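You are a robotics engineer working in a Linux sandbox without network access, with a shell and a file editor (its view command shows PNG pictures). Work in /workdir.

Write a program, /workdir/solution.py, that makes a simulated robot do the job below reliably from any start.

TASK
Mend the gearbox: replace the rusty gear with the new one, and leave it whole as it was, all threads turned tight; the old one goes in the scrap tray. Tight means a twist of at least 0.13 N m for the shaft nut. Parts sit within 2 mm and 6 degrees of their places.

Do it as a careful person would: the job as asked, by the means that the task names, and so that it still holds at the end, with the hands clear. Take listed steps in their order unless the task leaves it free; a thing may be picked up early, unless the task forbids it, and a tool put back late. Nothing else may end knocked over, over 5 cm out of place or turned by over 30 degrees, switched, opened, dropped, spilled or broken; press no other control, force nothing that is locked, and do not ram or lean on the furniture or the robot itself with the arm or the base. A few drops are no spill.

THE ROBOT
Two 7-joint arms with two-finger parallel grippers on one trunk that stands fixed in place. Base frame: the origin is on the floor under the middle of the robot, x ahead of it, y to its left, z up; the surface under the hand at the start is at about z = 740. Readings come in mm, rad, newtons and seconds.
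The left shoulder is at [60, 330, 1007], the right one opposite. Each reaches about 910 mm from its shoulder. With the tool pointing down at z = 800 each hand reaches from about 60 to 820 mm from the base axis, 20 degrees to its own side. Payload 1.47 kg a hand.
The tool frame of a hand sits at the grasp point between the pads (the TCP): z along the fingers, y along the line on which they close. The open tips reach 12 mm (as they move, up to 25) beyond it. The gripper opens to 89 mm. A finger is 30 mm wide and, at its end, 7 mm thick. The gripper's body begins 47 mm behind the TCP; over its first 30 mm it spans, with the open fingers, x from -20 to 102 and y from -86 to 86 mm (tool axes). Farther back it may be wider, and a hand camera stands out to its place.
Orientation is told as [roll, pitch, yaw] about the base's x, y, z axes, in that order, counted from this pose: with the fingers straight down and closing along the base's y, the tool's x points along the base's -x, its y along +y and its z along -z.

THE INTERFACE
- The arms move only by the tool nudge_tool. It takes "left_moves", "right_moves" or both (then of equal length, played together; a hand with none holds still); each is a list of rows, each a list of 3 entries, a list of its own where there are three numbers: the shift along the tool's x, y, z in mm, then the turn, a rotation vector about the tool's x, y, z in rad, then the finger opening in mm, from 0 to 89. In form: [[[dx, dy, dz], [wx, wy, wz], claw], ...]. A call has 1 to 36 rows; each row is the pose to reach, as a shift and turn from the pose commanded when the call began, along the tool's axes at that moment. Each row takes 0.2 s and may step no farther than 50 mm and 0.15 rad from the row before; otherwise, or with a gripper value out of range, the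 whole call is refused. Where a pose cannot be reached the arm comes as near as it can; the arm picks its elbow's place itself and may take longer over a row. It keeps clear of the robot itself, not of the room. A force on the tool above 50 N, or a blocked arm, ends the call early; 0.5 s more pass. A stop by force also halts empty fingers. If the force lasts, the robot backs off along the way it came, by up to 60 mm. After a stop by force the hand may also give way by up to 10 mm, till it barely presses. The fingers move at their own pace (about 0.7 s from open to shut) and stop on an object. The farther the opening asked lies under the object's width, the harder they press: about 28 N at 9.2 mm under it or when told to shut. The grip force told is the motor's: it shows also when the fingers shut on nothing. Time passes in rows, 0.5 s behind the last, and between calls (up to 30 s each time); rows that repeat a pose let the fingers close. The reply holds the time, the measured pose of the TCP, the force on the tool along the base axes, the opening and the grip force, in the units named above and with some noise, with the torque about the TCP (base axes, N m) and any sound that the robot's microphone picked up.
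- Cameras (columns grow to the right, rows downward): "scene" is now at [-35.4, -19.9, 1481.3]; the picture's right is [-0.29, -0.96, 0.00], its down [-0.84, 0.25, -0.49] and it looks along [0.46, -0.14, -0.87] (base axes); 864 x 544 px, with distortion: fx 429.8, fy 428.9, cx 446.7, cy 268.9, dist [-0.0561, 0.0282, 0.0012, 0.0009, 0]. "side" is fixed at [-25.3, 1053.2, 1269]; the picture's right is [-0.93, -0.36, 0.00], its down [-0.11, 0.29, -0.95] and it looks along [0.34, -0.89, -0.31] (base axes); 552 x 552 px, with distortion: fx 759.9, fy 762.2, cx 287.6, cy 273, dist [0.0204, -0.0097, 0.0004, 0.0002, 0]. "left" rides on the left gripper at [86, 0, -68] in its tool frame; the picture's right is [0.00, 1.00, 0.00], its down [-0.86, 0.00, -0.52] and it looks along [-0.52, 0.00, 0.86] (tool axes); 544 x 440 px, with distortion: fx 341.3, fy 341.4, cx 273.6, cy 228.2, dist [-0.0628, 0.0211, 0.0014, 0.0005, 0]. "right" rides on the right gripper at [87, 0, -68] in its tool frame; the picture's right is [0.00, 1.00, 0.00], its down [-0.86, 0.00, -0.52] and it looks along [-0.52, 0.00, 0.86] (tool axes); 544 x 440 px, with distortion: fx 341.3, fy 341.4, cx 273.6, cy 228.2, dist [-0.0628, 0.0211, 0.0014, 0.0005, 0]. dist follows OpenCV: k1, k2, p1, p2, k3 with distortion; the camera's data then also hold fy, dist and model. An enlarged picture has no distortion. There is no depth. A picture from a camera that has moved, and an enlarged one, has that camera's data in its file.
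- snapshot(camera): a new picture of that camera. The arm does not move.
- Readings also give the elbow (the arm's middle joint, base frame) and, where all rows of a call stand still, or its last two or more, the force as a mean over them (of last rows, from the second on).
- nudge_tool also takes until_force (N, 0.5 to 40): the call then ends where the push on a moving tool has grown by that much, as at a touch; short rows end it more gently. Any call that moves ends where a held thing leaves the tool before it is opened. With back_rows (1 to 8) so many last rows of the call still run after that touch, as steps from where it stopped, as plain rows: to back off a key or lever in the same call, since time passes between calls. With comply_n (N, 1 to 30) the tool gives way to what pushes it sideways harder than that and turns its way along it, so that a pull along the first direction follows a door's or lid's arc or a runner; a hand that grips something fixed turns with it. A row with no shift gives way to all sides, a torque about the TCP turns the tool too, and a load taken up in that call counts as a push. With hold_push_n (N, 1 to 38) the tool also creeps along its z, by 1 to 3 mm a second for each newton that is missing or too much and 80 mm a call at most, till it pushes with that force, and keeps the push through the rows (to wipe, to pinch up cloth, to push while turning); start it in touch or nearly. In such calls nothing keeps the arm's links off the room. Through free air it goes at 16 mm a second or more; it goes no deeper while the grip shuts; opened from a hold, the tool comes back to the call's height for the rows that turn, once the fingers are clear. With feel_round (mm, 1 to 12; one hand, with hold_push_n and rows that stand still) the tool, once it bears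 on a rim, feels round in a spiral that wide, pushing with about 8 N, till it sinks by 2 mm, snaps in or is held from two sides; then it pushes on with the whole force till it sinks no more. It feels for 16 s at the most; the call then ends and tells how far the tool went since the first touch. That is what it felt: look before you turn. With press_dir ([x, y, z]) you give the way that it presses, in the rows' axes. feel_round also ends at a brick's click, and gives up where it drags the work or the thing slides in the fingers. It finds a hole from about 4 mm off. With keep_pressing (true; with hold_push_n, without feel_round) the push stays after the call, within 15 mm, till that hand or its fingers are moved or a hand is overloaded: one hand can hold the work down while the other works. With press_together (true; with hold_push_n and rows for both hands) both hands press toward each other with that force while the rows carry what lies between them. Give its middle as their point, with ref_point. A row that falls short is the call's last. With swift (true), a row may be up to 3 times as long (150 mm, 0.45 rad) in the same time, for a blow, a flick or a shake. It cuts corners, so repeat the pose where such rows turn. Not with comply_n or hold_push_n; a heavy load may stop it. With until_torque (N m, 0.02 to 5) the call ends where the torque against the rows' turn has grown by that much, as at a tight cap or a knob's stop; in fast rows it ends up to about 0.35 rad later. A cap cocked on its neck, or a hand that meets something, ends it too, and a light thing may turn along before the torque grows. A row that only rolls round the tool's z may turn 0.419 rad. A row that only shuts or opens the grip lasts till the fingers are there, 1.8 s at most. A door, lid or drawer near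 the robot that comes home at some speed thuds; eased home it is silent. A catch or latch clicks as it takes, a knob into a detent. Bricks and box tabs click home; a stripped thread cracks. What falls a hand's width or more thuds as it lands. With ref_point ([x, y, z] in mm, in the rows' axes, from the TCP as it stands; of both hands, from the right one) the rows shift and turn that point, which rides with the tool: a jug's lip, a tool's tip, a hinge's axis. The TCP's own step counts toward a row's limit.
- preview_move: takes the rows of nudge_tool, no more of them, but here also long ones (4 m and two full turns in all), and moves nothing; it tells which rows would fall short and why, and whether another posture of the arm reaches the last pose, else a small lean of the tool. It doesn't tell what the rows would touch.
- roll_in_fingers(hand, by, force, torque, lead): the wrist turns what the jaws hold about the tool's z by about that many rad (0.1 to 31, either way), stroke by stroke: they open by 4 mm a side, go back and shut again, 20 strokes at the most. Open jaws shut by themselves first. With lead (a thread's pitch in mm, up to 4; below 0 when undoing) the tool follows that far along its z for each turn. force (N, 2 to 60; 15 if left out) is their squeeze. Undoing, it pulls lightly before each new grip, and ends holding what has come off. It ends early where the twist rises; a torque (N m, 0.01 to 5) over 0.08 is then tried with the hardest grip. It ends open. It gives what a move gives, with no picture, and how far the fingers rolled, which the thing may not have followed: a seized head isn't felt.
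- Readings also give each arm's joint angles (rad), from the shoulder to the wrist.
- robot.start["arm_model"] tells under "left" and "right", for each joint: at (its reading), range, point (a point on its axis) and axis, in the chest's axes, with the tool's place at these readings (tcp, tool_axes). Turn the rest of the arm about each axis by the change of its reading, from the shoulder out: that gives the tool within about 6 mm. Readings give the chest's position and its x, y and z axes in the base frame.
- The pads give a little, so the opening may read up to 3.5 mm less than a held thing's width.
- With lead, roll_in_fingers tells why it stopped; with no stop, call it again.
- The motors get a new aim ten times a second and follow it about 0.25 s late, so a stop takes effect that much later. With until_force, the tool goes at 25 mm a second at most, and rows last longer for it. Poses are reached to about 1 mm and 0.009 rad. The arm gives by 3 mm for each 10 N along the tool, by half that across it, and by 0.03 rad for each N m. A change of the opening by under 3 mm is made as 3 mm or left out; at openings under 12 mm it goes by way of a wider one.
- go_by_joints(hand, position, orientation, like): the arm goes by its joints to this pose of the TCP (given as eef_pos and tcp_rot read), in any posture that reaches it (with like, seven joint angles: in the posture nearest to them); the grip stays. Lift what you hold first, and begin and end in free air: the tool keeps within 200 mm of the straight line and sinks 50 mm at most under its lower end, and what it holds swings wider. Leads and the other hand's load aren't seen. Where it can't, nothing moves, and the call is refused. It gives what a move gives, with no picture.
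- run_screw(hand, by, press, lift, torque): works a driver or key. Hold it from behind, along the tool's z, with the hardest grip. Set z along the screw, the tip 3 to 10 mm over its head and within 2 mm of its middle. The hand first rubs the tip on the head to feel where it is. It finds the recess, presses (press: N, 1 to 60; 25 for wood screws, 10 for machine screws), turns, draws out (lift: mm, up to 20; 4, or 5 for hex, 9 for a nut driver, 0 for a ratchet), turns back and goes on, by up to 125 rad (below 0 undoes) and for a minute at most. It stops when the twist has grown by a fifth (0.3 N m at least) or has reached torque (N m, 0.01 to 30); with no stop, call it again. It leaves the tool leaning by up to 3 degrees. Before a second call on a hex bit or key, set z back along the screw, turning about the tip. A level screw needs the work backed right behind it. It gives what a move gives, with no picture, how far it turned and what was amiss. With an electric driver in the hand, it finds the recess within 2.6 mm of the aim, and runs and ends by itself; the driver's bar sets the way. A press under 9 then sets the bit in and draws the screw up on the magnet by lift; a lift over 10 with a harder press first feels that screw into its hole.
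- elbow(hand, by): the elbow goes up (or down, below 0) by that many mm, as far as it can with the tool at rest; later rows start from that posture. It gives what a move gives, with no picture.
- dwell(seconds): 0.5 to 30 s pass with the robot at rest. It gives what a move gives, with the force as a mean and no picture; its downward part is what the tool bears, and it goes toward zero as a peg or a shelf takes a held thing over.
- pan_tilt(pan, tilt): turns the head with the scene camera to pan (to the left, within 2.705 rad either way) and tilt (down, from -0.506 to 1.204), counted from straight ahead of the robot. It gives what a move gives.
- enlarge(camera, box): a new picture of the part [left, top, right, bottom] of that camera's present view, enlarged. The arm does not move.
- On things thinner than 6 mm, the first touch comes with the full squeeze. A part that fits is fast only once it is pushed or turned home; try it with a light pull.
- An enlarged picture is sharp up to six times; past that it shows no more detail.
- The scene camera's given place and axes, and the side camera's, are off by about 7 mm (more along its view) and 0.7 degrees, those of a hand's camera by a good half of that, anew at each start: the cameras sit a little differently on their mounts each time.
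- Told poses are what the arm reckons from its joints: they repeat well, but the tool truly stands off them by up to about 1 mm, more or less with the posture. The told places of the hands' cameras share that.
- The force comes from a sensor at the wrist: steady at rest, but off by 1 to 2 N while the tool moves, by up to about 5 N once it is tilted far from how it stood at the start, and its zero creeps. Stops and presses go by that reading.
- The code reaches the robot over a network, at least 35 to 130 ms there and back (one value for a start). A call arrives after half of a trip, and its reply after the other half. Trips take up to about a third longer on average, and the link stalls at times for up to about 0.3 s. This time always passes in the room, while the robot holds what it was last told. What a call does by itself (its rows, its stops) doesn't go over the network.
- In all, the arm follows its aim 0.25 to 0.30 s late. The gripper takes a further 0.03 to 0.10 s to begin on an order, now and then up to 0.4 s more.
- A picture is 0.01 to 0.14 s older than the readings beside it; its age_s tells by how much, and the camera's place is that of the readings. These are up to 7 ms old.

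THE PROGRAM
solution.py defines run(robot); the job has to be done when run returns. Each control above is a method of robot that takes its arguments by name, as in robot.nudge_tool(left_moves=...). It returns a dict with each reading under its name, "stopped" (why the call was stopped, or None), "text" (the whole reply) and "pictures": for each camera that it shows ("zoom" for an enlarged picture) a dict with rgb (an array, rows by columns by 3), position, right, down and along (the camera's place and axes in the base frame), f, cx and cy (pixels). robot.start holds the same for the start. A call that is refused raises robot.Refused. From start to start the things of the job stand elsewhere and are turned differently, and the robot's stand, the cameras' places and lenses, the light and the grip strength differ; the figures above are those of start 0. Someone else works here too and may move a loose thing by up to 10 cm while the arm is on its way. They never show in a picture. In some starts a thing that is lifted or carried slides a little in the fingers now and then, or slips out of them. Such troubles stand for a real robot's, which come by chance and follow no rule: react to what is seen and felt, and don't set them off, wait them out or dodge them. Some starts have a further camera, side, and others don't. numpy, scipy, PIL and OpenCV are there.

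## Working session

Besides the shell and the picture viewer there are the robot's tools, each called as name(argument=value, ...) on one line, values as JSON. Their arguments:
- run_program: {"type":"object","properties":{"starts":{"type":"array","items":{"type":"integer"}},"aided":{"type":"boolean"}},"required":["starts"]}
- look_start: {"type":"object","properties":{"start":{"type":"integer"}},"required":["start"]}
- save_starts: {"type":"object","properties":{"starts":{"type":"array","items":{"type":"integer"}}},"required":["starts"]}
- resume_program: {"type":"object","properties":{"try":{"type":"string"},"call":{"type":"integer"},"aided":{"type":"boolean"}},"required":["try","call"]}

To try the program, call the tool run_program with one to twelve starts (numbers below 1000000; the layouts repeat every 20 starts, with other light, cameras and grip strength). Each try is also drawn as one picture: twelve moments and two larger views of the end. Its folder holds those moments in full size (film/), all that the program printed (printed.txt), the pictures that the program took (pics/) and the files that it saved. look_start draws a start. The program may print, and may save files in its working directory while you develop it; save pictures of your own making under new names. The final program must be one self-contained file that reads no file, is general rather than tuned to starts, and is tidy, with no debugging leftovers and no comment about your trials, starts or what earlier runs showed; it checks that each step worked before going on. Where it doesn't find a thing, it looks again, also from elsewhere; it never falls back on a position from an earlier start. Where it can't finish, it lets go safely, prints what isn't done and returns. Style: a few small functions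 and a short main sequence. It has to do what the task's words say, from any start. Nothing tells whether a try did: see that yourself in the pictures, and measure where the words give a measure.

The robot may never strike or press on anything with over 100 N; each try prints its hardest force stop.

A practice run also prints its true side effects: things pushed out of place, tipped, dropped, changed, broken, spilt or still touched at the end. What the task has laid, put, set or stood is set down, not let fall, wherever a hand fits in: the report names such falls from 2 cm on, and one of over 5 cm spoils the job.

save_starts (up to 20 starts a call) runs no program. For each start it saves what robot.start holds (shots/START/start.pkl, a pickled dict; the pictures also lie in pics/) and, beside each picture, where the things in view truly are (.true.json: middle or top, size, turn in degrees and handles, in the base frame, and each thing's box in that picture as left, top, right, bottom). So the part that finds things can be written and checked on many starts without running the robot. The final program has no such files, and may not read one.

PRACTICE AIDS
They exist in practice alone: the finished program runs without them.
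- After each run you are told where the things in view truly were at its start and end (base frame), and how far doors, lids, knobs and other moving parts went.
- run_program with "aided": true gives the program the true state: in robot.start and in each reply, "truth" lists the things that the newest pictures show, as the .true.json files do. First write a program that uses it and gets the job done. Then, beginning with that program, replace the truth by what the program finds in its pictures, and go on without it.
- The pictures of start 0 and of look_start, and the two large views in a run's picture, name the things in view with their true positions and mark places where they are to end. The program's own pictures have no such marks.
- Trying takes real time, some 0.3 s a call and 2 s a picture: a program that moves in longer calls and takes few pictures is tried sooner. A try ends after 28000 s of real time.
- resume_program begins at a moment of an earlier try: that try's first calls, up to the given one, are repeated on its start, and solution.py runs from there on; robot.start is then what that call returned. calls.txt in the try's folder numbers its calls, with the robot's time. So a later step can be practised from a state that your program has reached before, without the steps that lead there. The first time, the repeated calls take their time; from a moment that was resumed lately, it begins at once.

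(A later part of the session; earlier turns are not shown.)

run_program(starts=[22,25,26,29,30,33,35,38], aided=true)

```text
start 22: the program ran to its end; ended at 953 s after 590 calls; force stops 0; side effects: none; picture: runs/015_start22/film.png
truly, at the start (base frame, mm): new gear middle [524.0, 339.0, 766.0], turned -93.0 degrees; blue-ringed gear middle [565.0, -81.0, 799.0], turned -90.0 degrees; yellow-ringed gear middle [565.0, -81.0, 812.0], turned -90.0 degrees; red-ringed gear middle [565.0, -81.0, 825.0], turned -90.0 degrees; bridge plate middle [565.0, -60.0, 836.0], turned -90.0 degrees; shaft nut middle [565.0, -81.0, 848.0], turned -90.0 degrees; rusty gear middle [565.0, -81.0, 786.0], turned -90.0 degrees; scrap tray top [480.0, -338.0, 744.0], turned -106.0 degrees; scrap tray middle [480.0, -338.0, 757.0], turned -106.0 degrees; gearbox case middle [565.0, -60.0, 796.0], turned -90.0 degrees; spare gear board middle [480.0, 261.0, 752.0], turned -93.0 degrees
truly, at the end (base frame, mm): new gear middle [565.0, -81.0, 786.0], turned -90.0 degrees; blue-ringed gear middle [565.0, -80.0, 799.0], turned -18.0 degrees; yellow-ringed gear middle [565.0, -81.0, 812.0], turned -64.0 degrees; red-ringed gear middle [565.0, -81.0, 825.0], turned 38.0 degrees; bridge plate middle [565.0, -60.0, 836.0], turned -91.0 degrees; shaft nut middle [565.0, -81.0, 848.0], turned -176.0 degrees; rusty gear middle [482.0, -336.0, 750.0], turned -152.0 degrees; scrap tray top [480.0, -338.0, 744.0], turned -106.0 degrees; scrap tray middle [480.0, -338.0, 757.0], turned -106.0 degrees
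Setback: the shaft nut has left the fingers
Setback: the bridge plate has left the fingers
Setback: the bridge plate has left the fingers
Setback: the fingers did not close on the bridge plate
Setback: the fingers did not close on the bridge plate
Setback: the red-ringed gear has left the fingers
Setback: the blue-ringed gear has left the fingers
Setback: the rusty gear has left the fingers
Setback: the fingers met something on the way to the rusty gear
Setback: the new gear has left the fingers
Setback: the blue-ringed gear does not sit in its place
Setback: the blue-ringed gear does not sit in its place
Setback: the blue-ringed gear does not sit in its place
Setback: the blue-ringed gear had shifted in the fingers
Setback: the blue-ringed gear does not sit in its place
Setback: the yellow-ringed gear has left the fingers
Setback: the red-ringed gear has left the fingers
Setback: the red-ringed gear has left the fingers
Setback: the shaft nut has left the fingers

start 25: the program ran to its end; ended at 507 s after 325 calls; force stops 0; side effects: none; picture: runs/015_start25/film.png
truly, at the start (base frame, mm): new gear middle [395.0, 452.0, 766.0], turned -90.0 degrees; blue-ringed gear middle [465.0, 69.0, 799.0], turned -90.0 degrees; yellow-ringed gear middle [465.0, 69.0, 812.0], turned -90.0 degrees; red-ringed gear middle [465.0, 69.0, 825.0], turned -90.0 degrees; bridge plate middle [465.0, 90.0, 836.0], turned -90.0 degrees; shaft nut middle [465.0, 69.0, 848.0], turned -90.0 degrees; rusty gear middle [465.0, 69.0, 786.0], turned -90.0 degrees; scrap tray top [373.0, -216.0, 744.0], turned -72.0 degrees; spare gear board middle [355.0, 372.0, 752.0], turned -90.0 degrees; scrap tray middle [373.0, -216.0, 757.0], turned -72.0 degrees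; gearbox case middle [465.0, 90.0, 796.0], turned -90.0 degrees; yellow wiping cloth middle [594.0, 391.0, 756.0], its own corners [[553.0, 428.0, 741.0], [639.0, 398.0, 741.0], [536.0, 336.0, 766.0], [487.0, 430.0, 742.0]], 32% lying open
truly, at the end (base frame, mm): new gear middle [465.0, 69.0, 787.0], turned 123.0 degrees; blue-ringed gear middle [465.0, 69.0, 799.0], turned -91.0 degrees; yellow-ringed gear middle [465.0, 69.0, 812.0], turned -129.0 degrees; red-ringed gear middle [465.0, 69.0, 825.0], turned -20.0 degrees; bridge plate middle [375.0, 41.0, 744.0], turned -87.0 degrees; shaft nut middle [340.0, 84.0, 747.0], turned -120.0 degrees; rusty gear middle [375.0, -218.0, 750.0], turned -28.0 degrees; scrap tray top [373.0, -216.0, 744.0], turned -72.0 degrees; spare gear board middle [354.0, 371.0, 752.0], turned -90.0 degrees
Setback: the shaft nut has left the fingers
Setback: the bridge plate has left the fingers
Setback: the new gear has left the fingers
Setback: the yellow-ringed gear has left the fingers
Setback: the red-ringed gear has left the fingers
Setback: the bridge plate has left the fingers
Setback: the fingers did not close on the bridge plate
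Setback: the fingers did not close on the bridge plate
Setback: the fingers did not close on the bridge plate
Setback: the fingers met something on the way to the bridge plate
Setback: the fingers did not close on the bridge plate
Giving up: too many setbacks. Not done: fit the bridge plate, tighten the nut, take the hands away.

start 26: the program ran to its end; ended at 606 s after 368 calls; force stops 0; side effects: none; picture: runs/015_start26/film.png
truly, at the start (base frame, mm): new gear middle [420.0, 384.0, 766.0], turned -89.0 degrees; blue-ringed gear middle [465.0, 19.0, 799.0], turned -90.0 degrees; yellow-ringed gear middle [465.0, 19.0, 812.0], turned -90.0 degrees; red-ringed gear middle [465.0, 19.0, 825.0], turned -90.0 degrees; bridge plate middle [465.0, 40.0, 836.0], turned -90.0 degrees; shaft nut middle [465.0, 19.0, 848.0], turned -90.0 degrees; rusty gear middle [465.0, 19.0, 786.0], turned -90.0 degrees; scrap tray top [364.0, -238.0, 744.0], turned -111.0 degrees; spare gear board middle [381.0, 304.0, 752.0], turned -89.0 degrees; gearbox case middle [465.0, 40.0, 796.0], turned -90.0 degrees; yellow wiping cloth middle [594.0, 341.0, 756.0], its own corners [[553.0, 378.0, 741.0], [639.0, 348.0, 741.0], [536.0, 286.0, 766.0], [487.0, 380.0, 742.0]], 32% lying open; scrap tray middle [364.0, -238.0, 757.0], turned -111.0 degrees
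truly, at the end (base frame, mm): new gear middle [465.0, 19.0, 786.0], turned -90.0 degrees; blue-ringed gear middle [465.0, 19.0, 799.0], turned -90.0 degrees; yellow-ringed gear middle [465.0, 19.0, 812.0], turned -101.0 degrees; red-ringed gear middle [465.0, 20.0, 825.0], turned -102.0 degrees; bridge plate middle [465.0, 41.0, 836.0], turned -90.0 degrees; shaft nut middle [465.0, 19.0, 848.0], turned -121.0 degrees; rusty gear middle [365.0, -240.0, 750.0], turned -66.0 degrees; scrap tray top [364.0, -238.0, 744.0], turned -111.0 degrees; spare gear board middle [381.0, 304.0, 752.0], turned -89.0 degrees; scrap tray middle [364.0, -238.0, 757.0], turned -111.0 degrees
Setback: the shaft nut has left the fingers
Setback: the fingers met something on the way to the shaft nut
Setback: the yellow-ringed gear has left the fingers
Setback: the red-ringed gear has left the fingers
Setback: the fingers met something on the way to the red-ringed gear
Setback: the bridge plate has left the fingers
Setback: the shaft nut has left the fingers
Setback: the fingers did not close on the shaft nut
Setback: the shaft nut has left the fingers

start 29: the program ran to its end; ended at 531 s after 341 calls; force stops 1, the hardest at 50 N; side effects: none; picture: runs/015_start29/film.png
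truly, at the start (base frame, mm): new gear middle [403.0, 289.0, 766.0], turned -84.0 degrees; blue-ringed gear middle [465.0, -81.0, 799.0], turned -90.0 degrees; yellow-ringed gear middle [465.0, -81.0, 812.0], turned -90.0 degrees; red-ringed gear middle [465.0, -81.0, 825.0], turned -90.0 degrees; bridge plate middle [465.0, -60.0, 836.0], turned -90.0 degrees; shaft nut middle [465.0, -81.0, 848.0], turned -90.0 degrees; rusty gear middle [465.0, -81.0, 786.0], turned -90.0 degrees; scrap tray top [346.0, -311.0, 744.0], turned -94.0 degrees; scrap tray middle [346.0, -311.0, 757.0], turned -94.0 degrees; gearbox case middle [465.0, -60.0, 796.0], turned -90.0 degrees; spare gear board middle [372.0, 206.0, 752.0], turned -84.0 degrees; yellow wiping cloth middle [594.0, 241.0, 756.0], its own corners [[553.0, 278.0, 741.0], [639.0, 248.0, 741.0], [536.0, 186.0, 766.0], [487.0, 280.0, 742.0]], 32% lying open; gearbox leaflet middle [725.0, -50.0, 873.0], turned -90.0 degrees
truly, at the end (base frame, mm): new gear middle [465.0, -81.0, 787.0], turned -139.0 degrees; blue-ringed gear middle [332.0, -184.0, 764.0], turned 67.0 degrees; yellow-ringed gear middle [404.0, -493.0, 746.0], turned -136.0 degrees; red-ringed gear middle [294.0, -23.0, 746.0], turned -90.0 degrees; bridge plate middle [342.0, 165.0, 756.0], turned -95.0 degrees; shaft nut middle [405.0, 115.0, 759.0], turned 180.0 degrees; rusty gear middle [348.0, -308.0, 750.0], turned -139.0 degrees; scrap tray top [346.0, -311.0, 744.0], turned -94.0 degrees; scrap tray middle [346.0, -311.0, 757.0], turned -94.0 degrees
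Setback: the shaft nut has left the fingers
Setback: the fingers did not close on the shaft nut
Setback: the yellow-ringed gear has left the fingers
Setback: the yellow-ringed gear did not come to rest where it should
Setback: the new gear has left the fingers
Setback: the blue-ringed gear has left the fingers
Setback: the fingers did not close on the blue-ringed gear
Setback: stopped in row 1 (right hand): the force on the tool passed its limit at 50 N (the readings are from after the stop); the commanded pose is now the measured one
Setback: the fingers did not close on the blue-ringed gear
Setback: the fingers did not close on the blue-ringed gear
Setback: the fingers did not close on the blue-ringed gear
Giving up: too many setbacks. Not done: fit the blue-ringed gear, fit the yellow-ringed gear, fit the red-ringed gear, fit the bridge plate, tighten the nut, take the hands away.

start 30: the program ran to its end; ended at 440 s after 290 calls; force stops 0; side effects: none; picture: runs/015_start30/film.png
truly, at the start (base frame, mm): new gear middle [365.0, 276.0, 766.0], turned -89.0 degrees; blue-ringed gear middle [415.0, -131.0, 799.0], turned -90.0 degrees; yellow-ringed gear middle [415.0, -131.0, 812.0], turned -90.0 degrees; red-ringed gear middle [415.0, -131.0, 825.0], turned -90.0 degrees; bridge plate middle [415.0, -110.0, 836.0], turned -90.0 degrees; shaft nut middle [415.0, -131.0, 848.0], turned -90.0 degrees; rusty gear middle [415.0, -131.0, 786.0], turned -90.0 degrees; scrap tray top [311.0, -380.0, 744.0], turned -92.0 degrees; scrap tray middle [311.0, -380.0, 757.0], turned -92.0 degrees; gearbox case middle [415.0, -110.0, 796.0], turned -90.0 degrees; spare gear board middle [327.0, 195.0, 752.0], turned -89.0 degrees;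 cloth tote middle [650.0, -485.0, 786.0], turned -90.0 degrees; yellow wiping cloth middle [544.0, 191.0, 756.0], its own corners [[504.0, 228.0, 741.0], [590.0, 198.0, 741.0], [486.0, 136.0, 766.0], [437.0, 230.0, 742.0]], 32% lying open; gearbox leaflet middle [683.0, -84.0, 873.0], turned -91.0 degrees
truly, at the end (base frame, mm): new gear middle [415.0, -131.0, 787.0], turned -90.0 degrees; blue-ringed gear middle [283.0, -115.0, 756.0], turned -86.0 degrees; yellow-ringed gear middle [357.0, 118.0, 758.0], turned -90.0 degrees; red-ringed gear middle [275.0, -42.0, 746.0], turned 171.0 degrees; bridge plate middle [275.0, -182.0, 744.0], turned -90.0 degrees; shaft nut middle [303.0, -111.0, 747.0], turned 60.0 degrees; rusty gear middle [311.0, -379.0, 750.0], turned -138.0 degrees; scrap tray top [311.0, -380.0, 744.0], turned -92.0 degrees; scrap tray middle [311.0, -380.0, 757.0], turned -92.0 degrees; white wiping cloth middle [528.0, 421.0, 763.0], its own corners [[542.0, 330.0, 741.0], [554.0, 415.0, 741.0], [535.0, 505.0, 741.0], [525.0, 348.0, 749.0]], 18% lying open
Setback: the shaft nut has left the fingers
Setback: the bridge plate has left the fingers
Setback: the red-ringed gear has left the fingers
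Setback: the red-ringed gear has left the fingers
Setback: the red-ringed gear has left the fingers
Setback: the rusty gear has left the fingers
Setback: the new gear has left the fingers
Setback: the blue-ringed gear has left the fingers
Setback: the fingers did not close on the blue-ringed gear
Setback: the fingers did not close on the blue-ringed gear
Setback: the fingers did not close on the blue-ringed gear
Setback: the fingers did not close on the blue-ringed gear
Setback: the fingers did not close on the blue-ringed gear
Giving up: too many setbacks. Not done: fit the blue-ringed gear, fit the yellow-ringed gear, fit the red-ringed gear, fit the bridge plate, tighten the nut, take the hands away.

start 33: the program ran to its end; ended at 449 s after 280 calls; force stops 0; side effects: none; picture: runs/015_start33/film.png
truly, at the start (base frame, mm): new gear middle [365.0, 345.0, 766.0], turned -86.0 degrees; blue-ringed gear middle [415.0, -31.0, 799.0], turned -90.0 degrees; yellow-ringed gear middle [415.0, -31.0, 812.0], turned -90.0 degrees; red-ringed gear middle [415.0, -31.0, 825.0], turned -90.0 degrees; bridge plate middle [415.0, -10.0, 836.0], turned -90.0 degrees; shaft nut middle [415.0, -31.0, 848.0], turned -90.0 degrees; rusty gear middle [415.0, -31.0, 786.0], turned -90.0 degrees; scrap tray top [329.0, -249.0, 744.0], turned -115.0 degrees; spare gear board middle [331.0, 263.0, 752.0], turned -86.0 degrees; gearbox case middle [415.0, -10.0, 796.0], turned -90.0 degrees; scrap tray middle [329.0, -249.0, 757.0], turned -115.0 degrees; yellow wiping cloth middle [544.0, 291.0, 756.0], its own corners [[504.0, 328.0, 741.0], [590.0, 298.0, 741.0], [486.0, 236.0, 766.0], [437.0, 330.0, 742.0]], 32% lying open
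truly, at the end (base frame, mm): new gear middle [415.0, -31.0, 787.0], turned -172.0 degrees; blue-ringed gear middle [415.0, -31.0, 800.0], turned -90.0 degrees; yellow-ringed gear middle [391.0, 101.0, 756.0], turned 49.0 degrees; red-ringed gear middle [283.0, 62.0, 746.0], turned -90.0 degrees; bridge plate middle [280.0, -66.0, 744.0], turned -90.0 degrees; shaft nut middle [302.0, 2.0, 750.0], turned 177.0 degrees; rusty gear middle [331.0, -248.0, 750.0], turned -70.0 degrees; scrap tray top [329.0, -249.0, 744.0], turned -115.0 degrees; white wiping cloth middle [528.0, 521.0, 763.0], its own corners [[542.0, 430.0, 741.0], [554.0, 515.0, 741.0], [535.0, 605.0, 741.0], [525.0, 448.0, 749.0]], 18% lying open; spare gear board middle [331.0, 263.0, 752.0], turned -86.0 degrees; scrap tray middle [329.0, -249.0, 757.0], turned -115.0 degrees
Setback: the shaft nut has left the fingers
Setback: the shaft nut has left the fingers
Setback: the yellow-ringed gear has left the fingers
Setback: the new gear has left the fingers
Setback: the yellow-ringed gear has left the fingers
Setback: the fingers did not close on the yellow-ringed gear
Setback: the fingers did not close on the yellow-ringed gear
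Setback: the fingers did not close on the yellow-ringed gear
Setback: the fingers did not close on the yellow-ringed gear
Setback: the fingers did not close on the yellow-ringed gear
Giving up: too many setbacks. Not done: fit the yellow-ringed gear, fit the red-ringed gear, fit the bridge plate, tighten the nut, take the hands away.

start 35: the program ran to its end; ended at 286 s after 175 calls; force stops 0; side effects: none; picture: runs/015_start35/film.png
truly, at the start (base frame, mm): new gear middle [360.0, 127.0, 766.0], turned -89.0 degrees; blue-ringed gear middle [415.0, -231.0, 799.0], turned -90.0 degrees; yellow-ringed gear middle [415.0, -231.0, 812.0], turned -90.0 degrees; red-ringed gear middle [415.0, -231.0, 825.0], turned -90.0 degrees; bridge plate middle [415.0, -210.0, 836.0], turned -90.0 degrees; shaft nut middle [415.0, -231.0, 848.0], turned -90.0 degrees; rusty gear middle [415.0, -231.0, 786.0], turned -90.0 degrees; scrap tray top [349.0, -509.0, 744.0], turned -76.0 degrees; scrap tray middle [349.0, -509.0, 757.0], turned -76.0 degrees; cloth tote middle [650.0, -585.0, 786.0], turned -90.0 degrees; gearbox case middle [415.0, -210.0, 796.0], turned -90.0 degrees; spare gear board middle [320.0, 47.0, 752.0], turned -89.0 degrees
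truly, at the end (base frame, mm): new gear middle [360.0, 127.0, 766.0], turned -89.0 degrees; blue-ringed gear middle [415.0, -231.0, 800.0], turned -90.0 degrees; yellow-ringed gear middle [388.0, -324.0, 755.0], turned -95.0 degrees; red-ringed gear middle [284.0, -150.0, 746.0], turned -90.0 degrees; bridge plate middle [292.0, 2.0, 756.0], turned -90.0 degrees; shaft nut middle [355.0, -45.0, 759.0], turned 120.0 degrees; rusty gear middle [415.0, -231.0, 787.0], turned -90.0 degrees; scrap tray top [349.0, -509.0, 744.0], turned -76.0 degrees; scrap tray middle [349.0, -509.0, 757.0], turned -76.0 degrees
Setback: the shaft nut has left the fingers
Setback: the bridge plate has left the fingers
Setback: the yellow-ringed gear has left the fingers
Setback: the fingers did not close on the yellow-ringed gear
Setback: the fingers did not close on the yellow-ringed gear
Setback: the fingers did not close on the yellow-ringed gear
Setback: the fingers did not close on the yellow-ringed gear
Setback: the fingers did not close on the yellow-ringed gear
Giving up: too many setbacks. Not done: lay the yellow-ringed gear aside, lay the blue-ringed gear aside, put the rusty gear in the scrap tray, fit the new gear, fit the blue-ringed gear, fit the yellow-ringed gear, fit the red-ringed gear, fit the bridge plate, tighten the nut, take the hands away.

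start 38: the program ran to its end; ended at 581 s after 321 calls; force stops 0; side effects: none; picture: runs/015_start38/film.png
truly, at the start (base frame, mm): new gear middle [349.0, 485.0, 766.0], turned -83.0 degrees; blue-ringed gear middle [415.0, 69.0, 799.0], turned -90.0 degrees; yellow-ringed gear middle [415.0, 69.0, 812.0], turned -90.0 degrees; red-ringed gear middle [415.0, 69.0, 825.0], turned -90.0 degrees; bridge plate middle [415.0, 90.0, 836.0], turned -90.0 degrees; shaft nut middle [415.0, 69.0, 848.0], turned -90.0 degrees; rusty gear middle [415.0, 69.0, 786.0], turned -90.0 degrees; scrap tray top [304.0, -224.0, 744.0], turned -68.0 degrees; gearbox case middle [415.0, 90.0, 796.0], turned -90.0 degrees; spare gear board middle [319.0, 400.0, 752.0], turned -83.0 degrees; yellow wiping cloth middle [544.0, 391.0, 756.0], its own corners [[503.0, 428.0, 741.0], [589.0, 398.0, 741.0], [486.0, 336.0, 766.0], [437.0, 430.0, 742.0]], 32% lying open; scrap tray middle [304.0, -224.0, 757.0], turned -68.0 degrees; gearbox leaflet middle [703.0, 110.0, 873.0], turned -90.0 degrees
truly, at the end (base frame, mm): new gear middle [349.0, 485.0, 766.0], turned -83.0 degrees; blue-ringed gear middle [248.0, -89.0, 746.0], turned -90.0 degrees; yellow-ringed gear middle [287.0, 126.0, 746.0], turned -90.0 degrees; red-ringed gear middle [355.0, -74.0, 746.0], turned -20.0 degrees; bridge plate middle [265.0, -8.0, 744.0], turned 90.0 degrees; shaft nut middle [289.0, 59.0, 747.0], turned -119.0 degrees; rusty gear middle [402.0, 40.0, 775.0], turned -94.0 degrees; scrap tray top [304.0, -224.0, 744.0], turned -68.0 degrees; spare gear board middle [319.0, 400.0, 752.0], turned -83.0 degrees; yellow wiping cloth middle [544.0, 391.0, 756.0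], its own corners [[503.0, 428.0, 741.0], [589.0, 398.0, 741.0], [486.0, 336.0, 766.0], [437.0, 430.0, 742.0]], 32% lying open; white wiping cloth middle [528.0, 621.0, 763.0], its own corners [[542.0, 531.0, 741.0], [553.0, 615.0, 741.0], [535.0, 705.0, 741.0], [524.0, 548.0, 749.0]], 18% lying open
Setback: the shaft nut has left the fingers
Setback: the bridge plate has left the fingers
Setback: the red-ringed gear has left the fingers
Setback: the rusty gear has left the fingers
Setback: the rusty gear has left the fingers
Setback: the rusty gear has left the fingers
Setback: the rusty gear has left the fingers
Setback: the rusty gear has left the fingers
Setback: the rusty gear has left the fingers
Giving up: too many setbacks. Not done: put the rusty gear in the scrap tray, fit the new gear, fit the blue-ringed gear, fit the yellow-ringed gear, fit the red-ringed gear, fit the bridge plate, tighten the nut, take the hands away.
```

```bash
cd /workdir && ls && wc -l src/*.py && cat mk rep lg inj.py dbg.py && ls runs 2>/dev/null | tail -20
```

```text
core.py
dbg.py
dev.py
ed.py
exp.py
exp0.py
inj.py
lg
lib_motion.py
log.txt
mine
mk
montage.py
pics
rep
runs
shots
solution.py
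src
start0
t1.py
t2.py
t3.py
t4.py
t5.py
t6.py
t7.py
t8.py
t9.py
   84 src/a_head.py
  109 src/b_parts.py
  167 src/c_vision.py
   79 src/d_colour.py
  130 src/e_arm.py
  176 src/f_job.py
  277 src/g_handle.py
  222 src/h_steps.py
 1244 total
#!/bin/bash
cd /workdir
(cat src/*.py; echo 'def LOG(*a): print(*a)') > core.py
cat src/*.py dbg.py $@ > solution.py
#!/usr/bin/env python3
"""one line per drop / setback"""
import sys,re,glob
for d in sorted(glob.glob(f'/workdir/runs/{sys.argv[1]}*')):
    L=open(d+'/log.txt').read().split('\n'); print('==',d.split('/')[-1], [l for l in L if l.startswith('STEP')][-1])
    for i,l in enumerate(L):
        m=re.match(r'MISHAP the (.*) has left',l)
        if m:
            j=next((k for k in range(i+1,len(L)) if "'until_force': 6.0" in L[k]),len(L)-1)
            t=[x for x in L[:j] if 'TRUE '+m[1] in x]
            g=re.search(r'bridge plate \[(.*?), (.*?),',next(x for x in L if 'TRUE bridge' in x)); c=re.search(r'\[(.*?), (.*?), (.*?)\] (.*?) (.*)',t[-1])
            print(' ','inj' if any('INJECT' in x for x in L[i-6:i]) else 'SLIP',m[1],'-> rel',int(float(c[1])-float(g[1])),int(float(c[2])-float(g[2])),int(float(c[3])-740),'tilt',c[5],'guesses',sum(x.startswith('guess') for x in L[i:j]),'line',i)
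        elif l.startswith(('MISHAP','gap2')): print('    ',l[:70],i)
#!/bin/bash
d=/workdir/runs/$1; [ -d $d ] || d=$(ls -d /workdir/runs/$1* | tail -1)
sed 's/stopped in row/row/; s/([a-z]* hand): the//; s/ on the tool changed by as much as was asked.*//; s/; the commanded.*//; s/until_//' $d/log.txt | cut -c1-420

import random
_travel, _rng, _dropped = travel, random.Random(), {}
def travel(bench, arm, goal, claw=None):
    part = arm.load
    key = (part, span(goal.pos, bench.gearbox) < 50) if part else None
    if part and span(arm.aim.pos, goal.pos) > 50 and key not in _dropped:
        _dropped[key] = 1
        if _rng.random() < (0.9 if part is NUT else 0.5):
            k = _rng.uniform(0.05, 0.95)
            p = arm.aim.pos + k * (goal.pos - arm.aim.pos)
            _travel(bench, arm, Pose(at_height(p, bench.headroom(p)), arm.aim.rot))
            LOG("INJECT", part.name, arm.aim.pos - at_height(bench.gearbox, 740))
            v = (goal.pos - p) * [1, 1, 0]; v = v / np.linalg.norm(v) * _rng.uniform(0, 15)
            q = at_height(p + v, max(bench.headroom(p + v), arm.aim.pos[2]))
            arm.play([(q, arm.aim.rot, part.width + 8), (q, arm.aim.rot, part.width + 8), (q, arm.aim.rot, part.width + 8), (q, arm.aim.rot, part.width - 12)])
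            arm.move(arm.aim.pos, claw=part.width - 12)
    _travel(bench, arm, goal, claw)
_run = run
def run(robot):
    _rng.seed(SEED + float(robot.start["left_eef_pos"][0]) + float(robot.start["pictures"]["scene"]["f"]))
    _run(robot)
SEED = 1

# ================= debugging only
np.set_printoptions(precision=3, suppress=True, linewidth=200)
_LOG = open("log.txt", "w")
def LOG(*a):
    print(*a, file=_LOG, flush=True)
def TRUTH(r, name):
    for t in r.get("truth") or []:
        if t["name"] == name and "centre" in t: return t["centre"], t["yaw"], t["tilt"]
class Spy:
    def __init__(self, robot):
        self._r = robot; self.n = 0; self.start = robot.start; self.Refused = robot.Refused; self.seen = {}
    def __getattr__(self, name):
        f = getattr(self._r, name)
        def call(**kw):
            r = f(**kw); self.n += 1
            side = "left" if "left_moves" in kw else "right" if "right_moves" in kw else kw.get("hand")
            if side:
                LOG("  #%d" % self.n, name[:5], side[0], len(kw.get(side + "_moves", [])), {k: v for k, v in kw.items() if k[:5] in ("until", "hold_", "feel_")} or "", "t%.1f" % r["time"],
                    *[f"{k}{r[side + '_' + n]}".replace(" ", "") for k, n in zip("p r F T o".split(), ["eef_pos", "tcp_rot", "wrist_force", "ft_torque", "opening"])], "j7", r[side + "_joint angles"][6], (r["stopped"] or "")[:90],
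                    *[l for l in r["text"].split("\n") if not l.startswith(("time", "left_", "right_", "chest", "head pan", "stopped")) and "joints allow" not in l])
                for n in ("shaft nut", "bridge plate", "red-ringed gear", "yellow-ringed gear", "blue-ringed gear", "rusty gear", "new gear", "scrap tray", "spare gear board"):
                    t = TRUTH(r, n)
                    if t and t != self.seen.get(n):
                        o = self.seen.get(n)
                        if o is None or np.abs(np.array(t[0]) - o[0]).max() > 1 or abs(t[1] - o[1]) > 1 or abs(t[2] - o[2]) > 1:
                            self.seen[n] = t; LOG("      TRUE", n, *t)
            else:
                LOG("  #%d" % self.n, name, kw.get("camera", ""))
            return r
        return call
009_start4
010_start4
011_start4
012_start0
012_start14
013_start1
013_start15
013_start17
013_start4
013_start7
013_start8
014_start4
015_start22
015_start25
015_start26
015_start29
015_start30
015_start33
015_start35
015_start38
```

```bash
cd /workdir && cat src/a_head.py src/b_parts.py src/c_vision.py
```

```text
"""Mend the gearbox: strip the shaft, swap the rusty gear for the new one, build it up again.

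Lengths are in mm, angles in rad, forces in N, all in the base frame unless said otherwise.
"""
import copy
import math
from collections import namedtuple

import cv2
import numpy as np
from scipy import fft
from scipy.optimize import least_squares
from scipy.spatial.transform import Rotation

BENCH = 740.0
# Heights above the bench.
NUT_TOP, STUD_TOP, PIN_TOP, SHOULDER = 116.0, 113.0, 104.0, 92.0
BOARD, PEG_TOP, TRAY_RIM, TRAY_FLOOR = 12.0, 33.0, 35.0, 4.0
LEAD, THREAD = 1.25, 8.0
SWING = math.radians(150)  # the wrist turns this far to either side of its middle
TWIST_WANTED, TWIST_NEEDED = 0.23, 0.17  # N m; both leave room for the sensor's noise
REACH = 675.0
UP, LEVEL = np.array([0.0, 0.0, 1.0]), np.eye(3)
DOWN = np.diag([-1.0, 1.0, -1.0])

Pose = namedtuple("Pose", "pos rot")
Sight = namedtuple("Sight", "pos rot score")


class Stuck(Exception):
    """The job cannot be carried on."""


class Mishap(Exception):
    """A step went wrong and may be tried again."""


# ---------------------------------------------------------------- geometry

def turn(vector):
    return Rotation.from_rotvec(vector).as_matrix()


def turn_of(rot):
    return Rotation.from_matrix(rot).as_rotvec()


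def yaw_of(rot):
    return math.atan2(rot[1, 0] - rot[0, 1], rot[0, 0] + rot[1, 1])


def tilt_of(rot):
    return math.acos(min(1.0, max(-1.0, rot[2, 2])))


def at_height(point, z):
    return np.array([point[0], point[1], z], float)


def span(a, b):
    return math.hypot(a[0] - b[0], a[1] - b[1])


def wrapped(angle, period=math.tau):
    return math.remainder(angle, period)


def spin(yaw):
    return turn(UP * yaw)


def lean_of(rot):
    """The rotation vector that tips the vertical onto the frame's z."""
    return turn_of(rot @ spin(-yaw_of(rot)))


def compose(a, b):
    return Pose(a.pos + a.rot @ b.pos, a.rot @ b.rot)


def inverse(pose):
    return Pose(-pose.rot.T @ pose.pos, pose.rot.T)


# ---------------------------------------------------------------- the parts

def polar(radii, angles, x=0.0):
    return np.column_stack([x + radii * np.cos(angles), radii * np.sin(angles), 0.0 * angles])


def circle(radius, x=0.0, corners=40):
    return polar(radius, np.arange(corners) * math.tau / corners, x)


def rectangle(length, width):
    return np.array([[1, 1, 0], [-1, 1, 0], [-1, -1, 0], [1, -1, 0]]) * [length / 2, width / 2, 0]


class Part:
    """A part, known by the edges of its top face; its frame lies in the middle of that face."""

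    def __init__(self, name, lines, width, height, symmetry, bare=1.2):
        self.name, self.width, self.height, self.pitch = name, width, height, math.tau / symmetry
        self.bare = bare  # so much of its foot stays below the fingertips
        points, tangents = [], []
        for a, b in lines:
            length = np.linalg.norm(b - a)
            count = max(1, round(length / 1.3))
            points += [a + (b - a) * (k + 0.5) / count for k in range(count)]
            tangents += [(b - a) / length] * count
        self.points, self.tangents = np.array(points), np.array(tangents)
        self.hull = np.vstack([self.points, self.points * [1, 1, 0] - height * UP])
        self.radius = float(np.linalg.norm(self.points[:, :2], axis=1).max())

    def edges(self, pose):
        return pose.pos + self.points @ pose.rot.T, self.tangents @ pose.rot.T

    def middle(self, pose):
        return pose.pos - pose.rot[:, 2] * self.height / 2

    def body(self, pose):
        return pose.pos + self.hull @ pose.rot.T

    def spins(self, rot, step=1.2):
        """The turns about its own axis in which the part looks different, step mm apart at its rim."""
        count = math.ceil(self.pitch * self.radius / step)
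        return [rot @ spin(self.pitch * k / count) for k in range(count)]

    def lying(self):
        """The turns in which the part may lie on a level surface."""
        return self.spins(LEVEL, 1.8)

    def only(self, kept):
        part = copy.copy(self)
        part.points, part.tangents = self.points[kept], self.tangents[kept]
        return part

    def between_pads(self, hold):
        """The part without the edges that the pads hide when it lies so in the hand."""
        x, y, _ = np.abs(self.edges(hold)[0]).T
        return self.only((x > 18) | (y < self.width / 2 - 1.2))

    def seen(self, pic, pose):
        """The part without the edges that it hides itself."""
        return self


class Nut(Part):
    """The flanged nut, known by all its edges, since it may lie any way up."""

    FLANGE, HEX = 11.45, 13.0

    def __init__(self):
        top, foot = circle(10.97, corners=6), circle(10.97, corners=6) - self.HEX * UP
        rings = [circle(radius, corners=corners) - depth * UP for radius, corners, depth in
                 ((4.3, 24, 0), (4.85, 24, 15), (self.FLANGE, 40, self.HEX), (self.FLANGE, 40, 15))]
        super().__init__("shaft nut", sides_of(top, foot, *rings) + list(zip(top, foot)), 19.0, 15.0, 6, bare=3.5)

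    def lying(self):
        on_side = [spin(yaw) @ turn([1.68, 0, 0]) for yaw in np.arange(0, math.tau, 0.17)]
        return super().lying() + self.spins(turn([math.pi, 0, 0]), 1.8) + on_side

    def seen(self, pic, pose):
        rays = (pic["position"] - pose.pos) @ pose.rot - self.points
        rays /= np.linalg.norm(rays, axis=1, keepdims=True)
        way = self.points + rays * np.arange(0.4, 28, 0.8)[:, None, None]
        flat, depth = way[..., :2], -way[..., 2]
        in_hex = (flat @ (circle(1, corners=6) @ spin(math.pi / 6))[:, :2].T).max(-1) < self.width / 2
        in_flange = (np.linalg.norm(flat, axis=-1) < self.FLANGE - 0.1) & (depth > self.HEX)
        return self.only(~((in_hex | in_flange) & (depth > 0) & (depth < self.height)).any(0))


def sides_of(*loops):
    return [side for loop in loops for side in zip(loop, np.roll(loop, -1, axis=0))]


def gear(name, teeth, width, ringed):
    radii = width / 2 + np.array([-2.2, 0.7, 0.7, -2.2])
    angles = np.arange(teeth)[:, None] * math.tau / teeth + np.array([-1.95, -0.95, 0.95, 1.95]) / radii
    face = [polar(np.tile(radii, teeth), angles.ravel())] + ([circle(16.5), circle(13.9)] if ringed else [])
    loops = [loop - 0.5 * UP for loop in face] + ([] if ringed else [circle(9.1)])
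    return Part(name, sides_of(*loops), width, 13.0, teeth)


NUT = Nut()
PLATE = Part("bridge plate", sides_of(rectangle(71.4, 25.5), circle(4.8, -21, 24), circle(4.8, 21, 24)), 26.0, 9.0, 2)
RED = gear("red-ringed gear", 31, 58.0, True)
YELLOW = gear("yellow-ringed gear", 28, 53.0, True)
BLUE = gear("blue-ringed gear", 25, 48.0, True)
RUSTY = gear("rusty gear", 22, 43.0, False)
NEW = gear("new gear", 22, 43.0, False)


# ---------------------------------------------------------------- pictures

def project(pic, points):
    rays = np.asarray(points, float) - pic["position"]
    depth = np.maximum(rays @ pic["along"], 1.0)
    x, y = rays @ pic["right"] / depth, rays @ pic["down"] / depth
    k1, k2, p1, p2, k3 = pic.get("dist", np.zeros(5))
    r2 = np.minimum(x * x + y * y, 3.0)
    gain = 1 + r2 * (k1 + r2 * (k2 + r2 * k3))
    u = x * gain + 2 * p1 * x * y + p2 * (r2 + 2 * x * x)
    v = y * gain + p1 * (r2 + 2 * y * y) + 2 * p2 * x * y
    return np.stack([pic["cx"] + pic["f"] * u, pic["cy"] + pic.get("fy", pic["f"]) * v], -1)


def box_around(pic, point, half):
    """The part of the picture that shows about half mm to each side of the point."""
    pixels = project(pic, point + circle(half))
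    size = np.array(pic["rgb"].shape[1::-1])
    low = np.clip(pixels.min(0), 0, size - 40)
    return [int(value) for value in (*low, *np.clip(pixels.max(0), low + 40, size))]


def sample(image, pixels):
    return cv2.remap(image, np.clip(pixels, -9, 9999).astype(np.float32), None, cv2.INTER_LINEAR)


def carried(pic, shift, rot):
    """The camera's data after turning it about the origin and shifting it."""
    axes = {key: rot @ pic[key] for key in ("right", "down", "along")}
    return dict(pic, position=shift + rot @ pic["position"], **axes)


def axes_of(pic):
    return np.column_stack([pic["right"], pic["down"], pic["along"]])


def remounted(pic, error):
    """The camera's data corrected by a shift and a turn along its own axes."""
    axes = axes_of(pic)
    rot = turn(axes @ error[3:])
    return carried(pic, pic["position"] + axes @ error[:3] - rot @ pic["position"], rot)


def along_ray(pic, points, z):
    """Where the camera's rays through these points are at height z."""
    rays = points - pic["position"]
    return pic["position"] + rays * (z - pic["position"][2]) / rays[..., 2:]


def plan_view(pic, centre, half, cell):
    """The picture laid on the level plane through centre: colours, places, and which cells are in view."""
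    steps = np.arange(-round(half / cell), round(half / cell) + 1) * cell
    places = centre + np.stack(np.meshgrid(steps, steps, [0.0], indexing="ij"), -1)[:, :, 0]
    pixels = project(pic, places)
    blur = max(0.3, 0.4 * cell * pic["f"] / np.linalg.norm(centre - pic["position"]))
    image = cv2.GaussianBlur(pic["rgb"].astype(np.float32), (0, 0), blur)
    seen = ((pixels >= 1) & (pixels <= np.array(image.shape[1::-1]) - 2)).all(-1)
    return sample(image, pixels), places, seen


def gradients(image):
    return cv2.Sobel(image, -1, 1, 0, scale=0.125), cv2.Sobel(image, -1, 0, 1, scale=0.125)


def edge_field(colours, seen):
    """Each edge as a complex number of size up to 1 whose phase is twice its direction."""
    gy, gx = gradients(colours)
    field = ((gy - 1j * gx) ** 2).sum(-1)
    power = (gx ** 2 + gy ** 2).sum(-1)
    inner = cv2.erode(seen.astype(np.uint8), np.ones((5, 5), np.uint8)) > 0
    noise = 8 * np.percentile(power[inner], 30) + 4 if inner.any() else 1.0
    return (inner * field / (power + noise)).astype(np.complex64)


def match(pic, part, centre, reach, rots, rises=(0.0,), keep=3):
    """The likeliest poses of a part whose middle is within reach of centre, among the given turns and rises."""
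    cell = max(0.5, 0.8 * np.linalg.norm(centre - pic["position"]) / pic["f"])
    colours, places, seen = plan_view(pic, centre, reach + part.radius + 12, cell)
    size = fft.next_fast_len(len(colours))
    spectrum = fft.fft2(edge_field(colours, seen), (size, size))
    near = np.abs(places - centre).max(-1) <= reach
    found = []
    for rise in rises:
        middle = along_ray(pic, centre, centre[2] + rise)
        for rot in rots:
            top = rot[:, 2] * part.height / 2
            pose = Pose(middle + top, rot)
            points, tangents = part.seen(pic, pose).edges(pose)
            flat = along_ray(pic, points, centre[2])
            ways = along_ray(pic, points + 0.1 * tangents, centre[2]) - flat
            cells = np.rint((flat - centre)[:, :2] / cell).astype(int) % size
            stencil = np.zeros((size, size), np.complex64)
            np.add.at(stencil, tuple(cells.T), np.exp(2j * np.arctan2(ways[:, 1], ways[:, 0])) / len(cells))
            scores = fft.ifft2(spectrum * fft.fft2(stencil).conj()).real[:len(near), :len(near)] * near
            best = np.unravel_index(scores.argmax(), scores.shape)
            found.append(Sight(along_ray(pic, places[best], middle[2]) + top, rot, float(scores[best])))
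    return sorted(found, key=lambda sight: -sight.score)[:keep]


def with_gradients(pic):
    gx, gy = gradients(cv2.GaussianBlur(pic["rgb"].astype(np.float32), (0, 0), 1.0))
    return dict(pic, gx=gx, gy=gy, noise=float(np.percentile(np.linalg.norm(gx, axis=-1), 40)))


def nearest_edges(pic, points, tangents, reach):
    """For each model point: the picture's edge near it, its normal, its weight, and pixels per mm."""
    pixels = project(pic, points)
    ways = project(pic, points + 0.1 * tangents) - pixels
    ways /= np.linalg.norm(ways, axis=1, keepdims=True) + 1e-9
    normals = ways[:, ::-1] * [1, -1]
    scale = pic["f"] / np.linalg.norm(points.mean(0) - pic["position"])
    steps = np.linspace(-1, 1, 25)
    stride = max(2.5, reach * scale)
    lines = pixels[:, None] + normals[:, None] * stride * steps[:, None]
    slope = np.stack([sample(pic["gx"], lines), sample(pic["gy"], lines)], -1)
    across, aslant = (np.linalg.norm(np.einsum("nkcd,nd->nkc", slope, axis), axis=-1) for axis in (normals, ways))
    before, here, after = across[:, :-2], across[:, 1:-1], across[:, 2:]
    strength = np.maximum(here - 1.4 * aslant[:, 1:-1], 0) * (here >= before) * (here > after)
    best = np.arange(len(points)), (np.sqrt(strength) * np.exp(-steps[1:-1] ** 2)).argmax(1)
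    fraction = 0.5 * (after[best] - before[best]) / np.maximum(2 * here[best] - before[best] - after[best], 1e-3)
    offset = stride * (steps[1:-1][best[1]] + np.clip(fraction, -0.5, 0.5) * (steps[1] - steps[0]))
    weight = np.clip(strength[best] / (2 * pic["noise"] + 0.3) - 1, 0, 1)
    return pixels + normals * offset[:, None], normals, weight, scale


def fit_edges(scene, spread, reaches=(1.5, 1.0, 0.7, 0.5, 0.5)):
    """Fits the parameters x of scene(x), a list of (picture, points, tangents), to the pictures' edges.

    Each parameter is expected within its spread of 0. Gives x and each picture's share of matched points.
    """
    spread = np.asarray(spread, float)
    x = np.zeros(len(spread))
    for reach in reaches:
        edges = [nearest_edges(*view, reach) for view in scene(x * spread)]

        def misses(trial):
            return [((project(pic, points) - aims) * normals).sum(1) / max(scale, 4.0)
                    for (pic, points, _), (aims, normals, _, scale) in zip(scene(trial * spread), edges)]

        miss = np.concatenate(misses(x))
        slopes = np.column_stack([np.concatenate(misses(x + 1e-3 * axis)) - miss for axis in np.eye(len(x))]) / 1e-3
        step = np.zeros(len(x))
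        for _ in range(4):
            weight = np.concatenate([edge[2] for edge in edges]) / (1 + ((miss + slopes @ step) / (0.25 * reach)) ** 2)
            pull = slopes.T * weight / 0.3 ** 2
            step = -np.linalg.solve(pull @ slopes + np.eye(len(x)), pull @ miss + x)
        x = x + step
    return x * spread, [float(np.mean(edge[2] * (np.abs(miss) < 0.25))) for edge, miss in zip(edges, misses(x))]


def shifted(pose, x):
    return Pose(pose.pos + x[:3], turn(x[3:6]) @ pose.rot)


def refine(pics, part, pose, rise=4.0, tilt=0.1):
    views = [(pic, part.seen(pic, pose)) for pic in pics]
    x, shares = fit_edges(lambda x: [(pic, *seen.edges(shifted(pose, x))) for pic, seen in views],
                          [5.0, 5.0, rise, tilt, tilt, 0.2])
    return Sight(*shifted(pose, x), float(np.mean(shares)))


def find(pic, part, guess, reach, rots=None, rises=(0.0,), **leeway):
    """The best fit of a part within reach of a guessed pose."""
    guesses = match(pic, part, part.middle(guess), reach, rots or part.spins(guess.rot), rises, keep=5)
    return max((refine([pic], part, guess, **leeway) for guess in guesses), key=lambda sight: sight.score)
```

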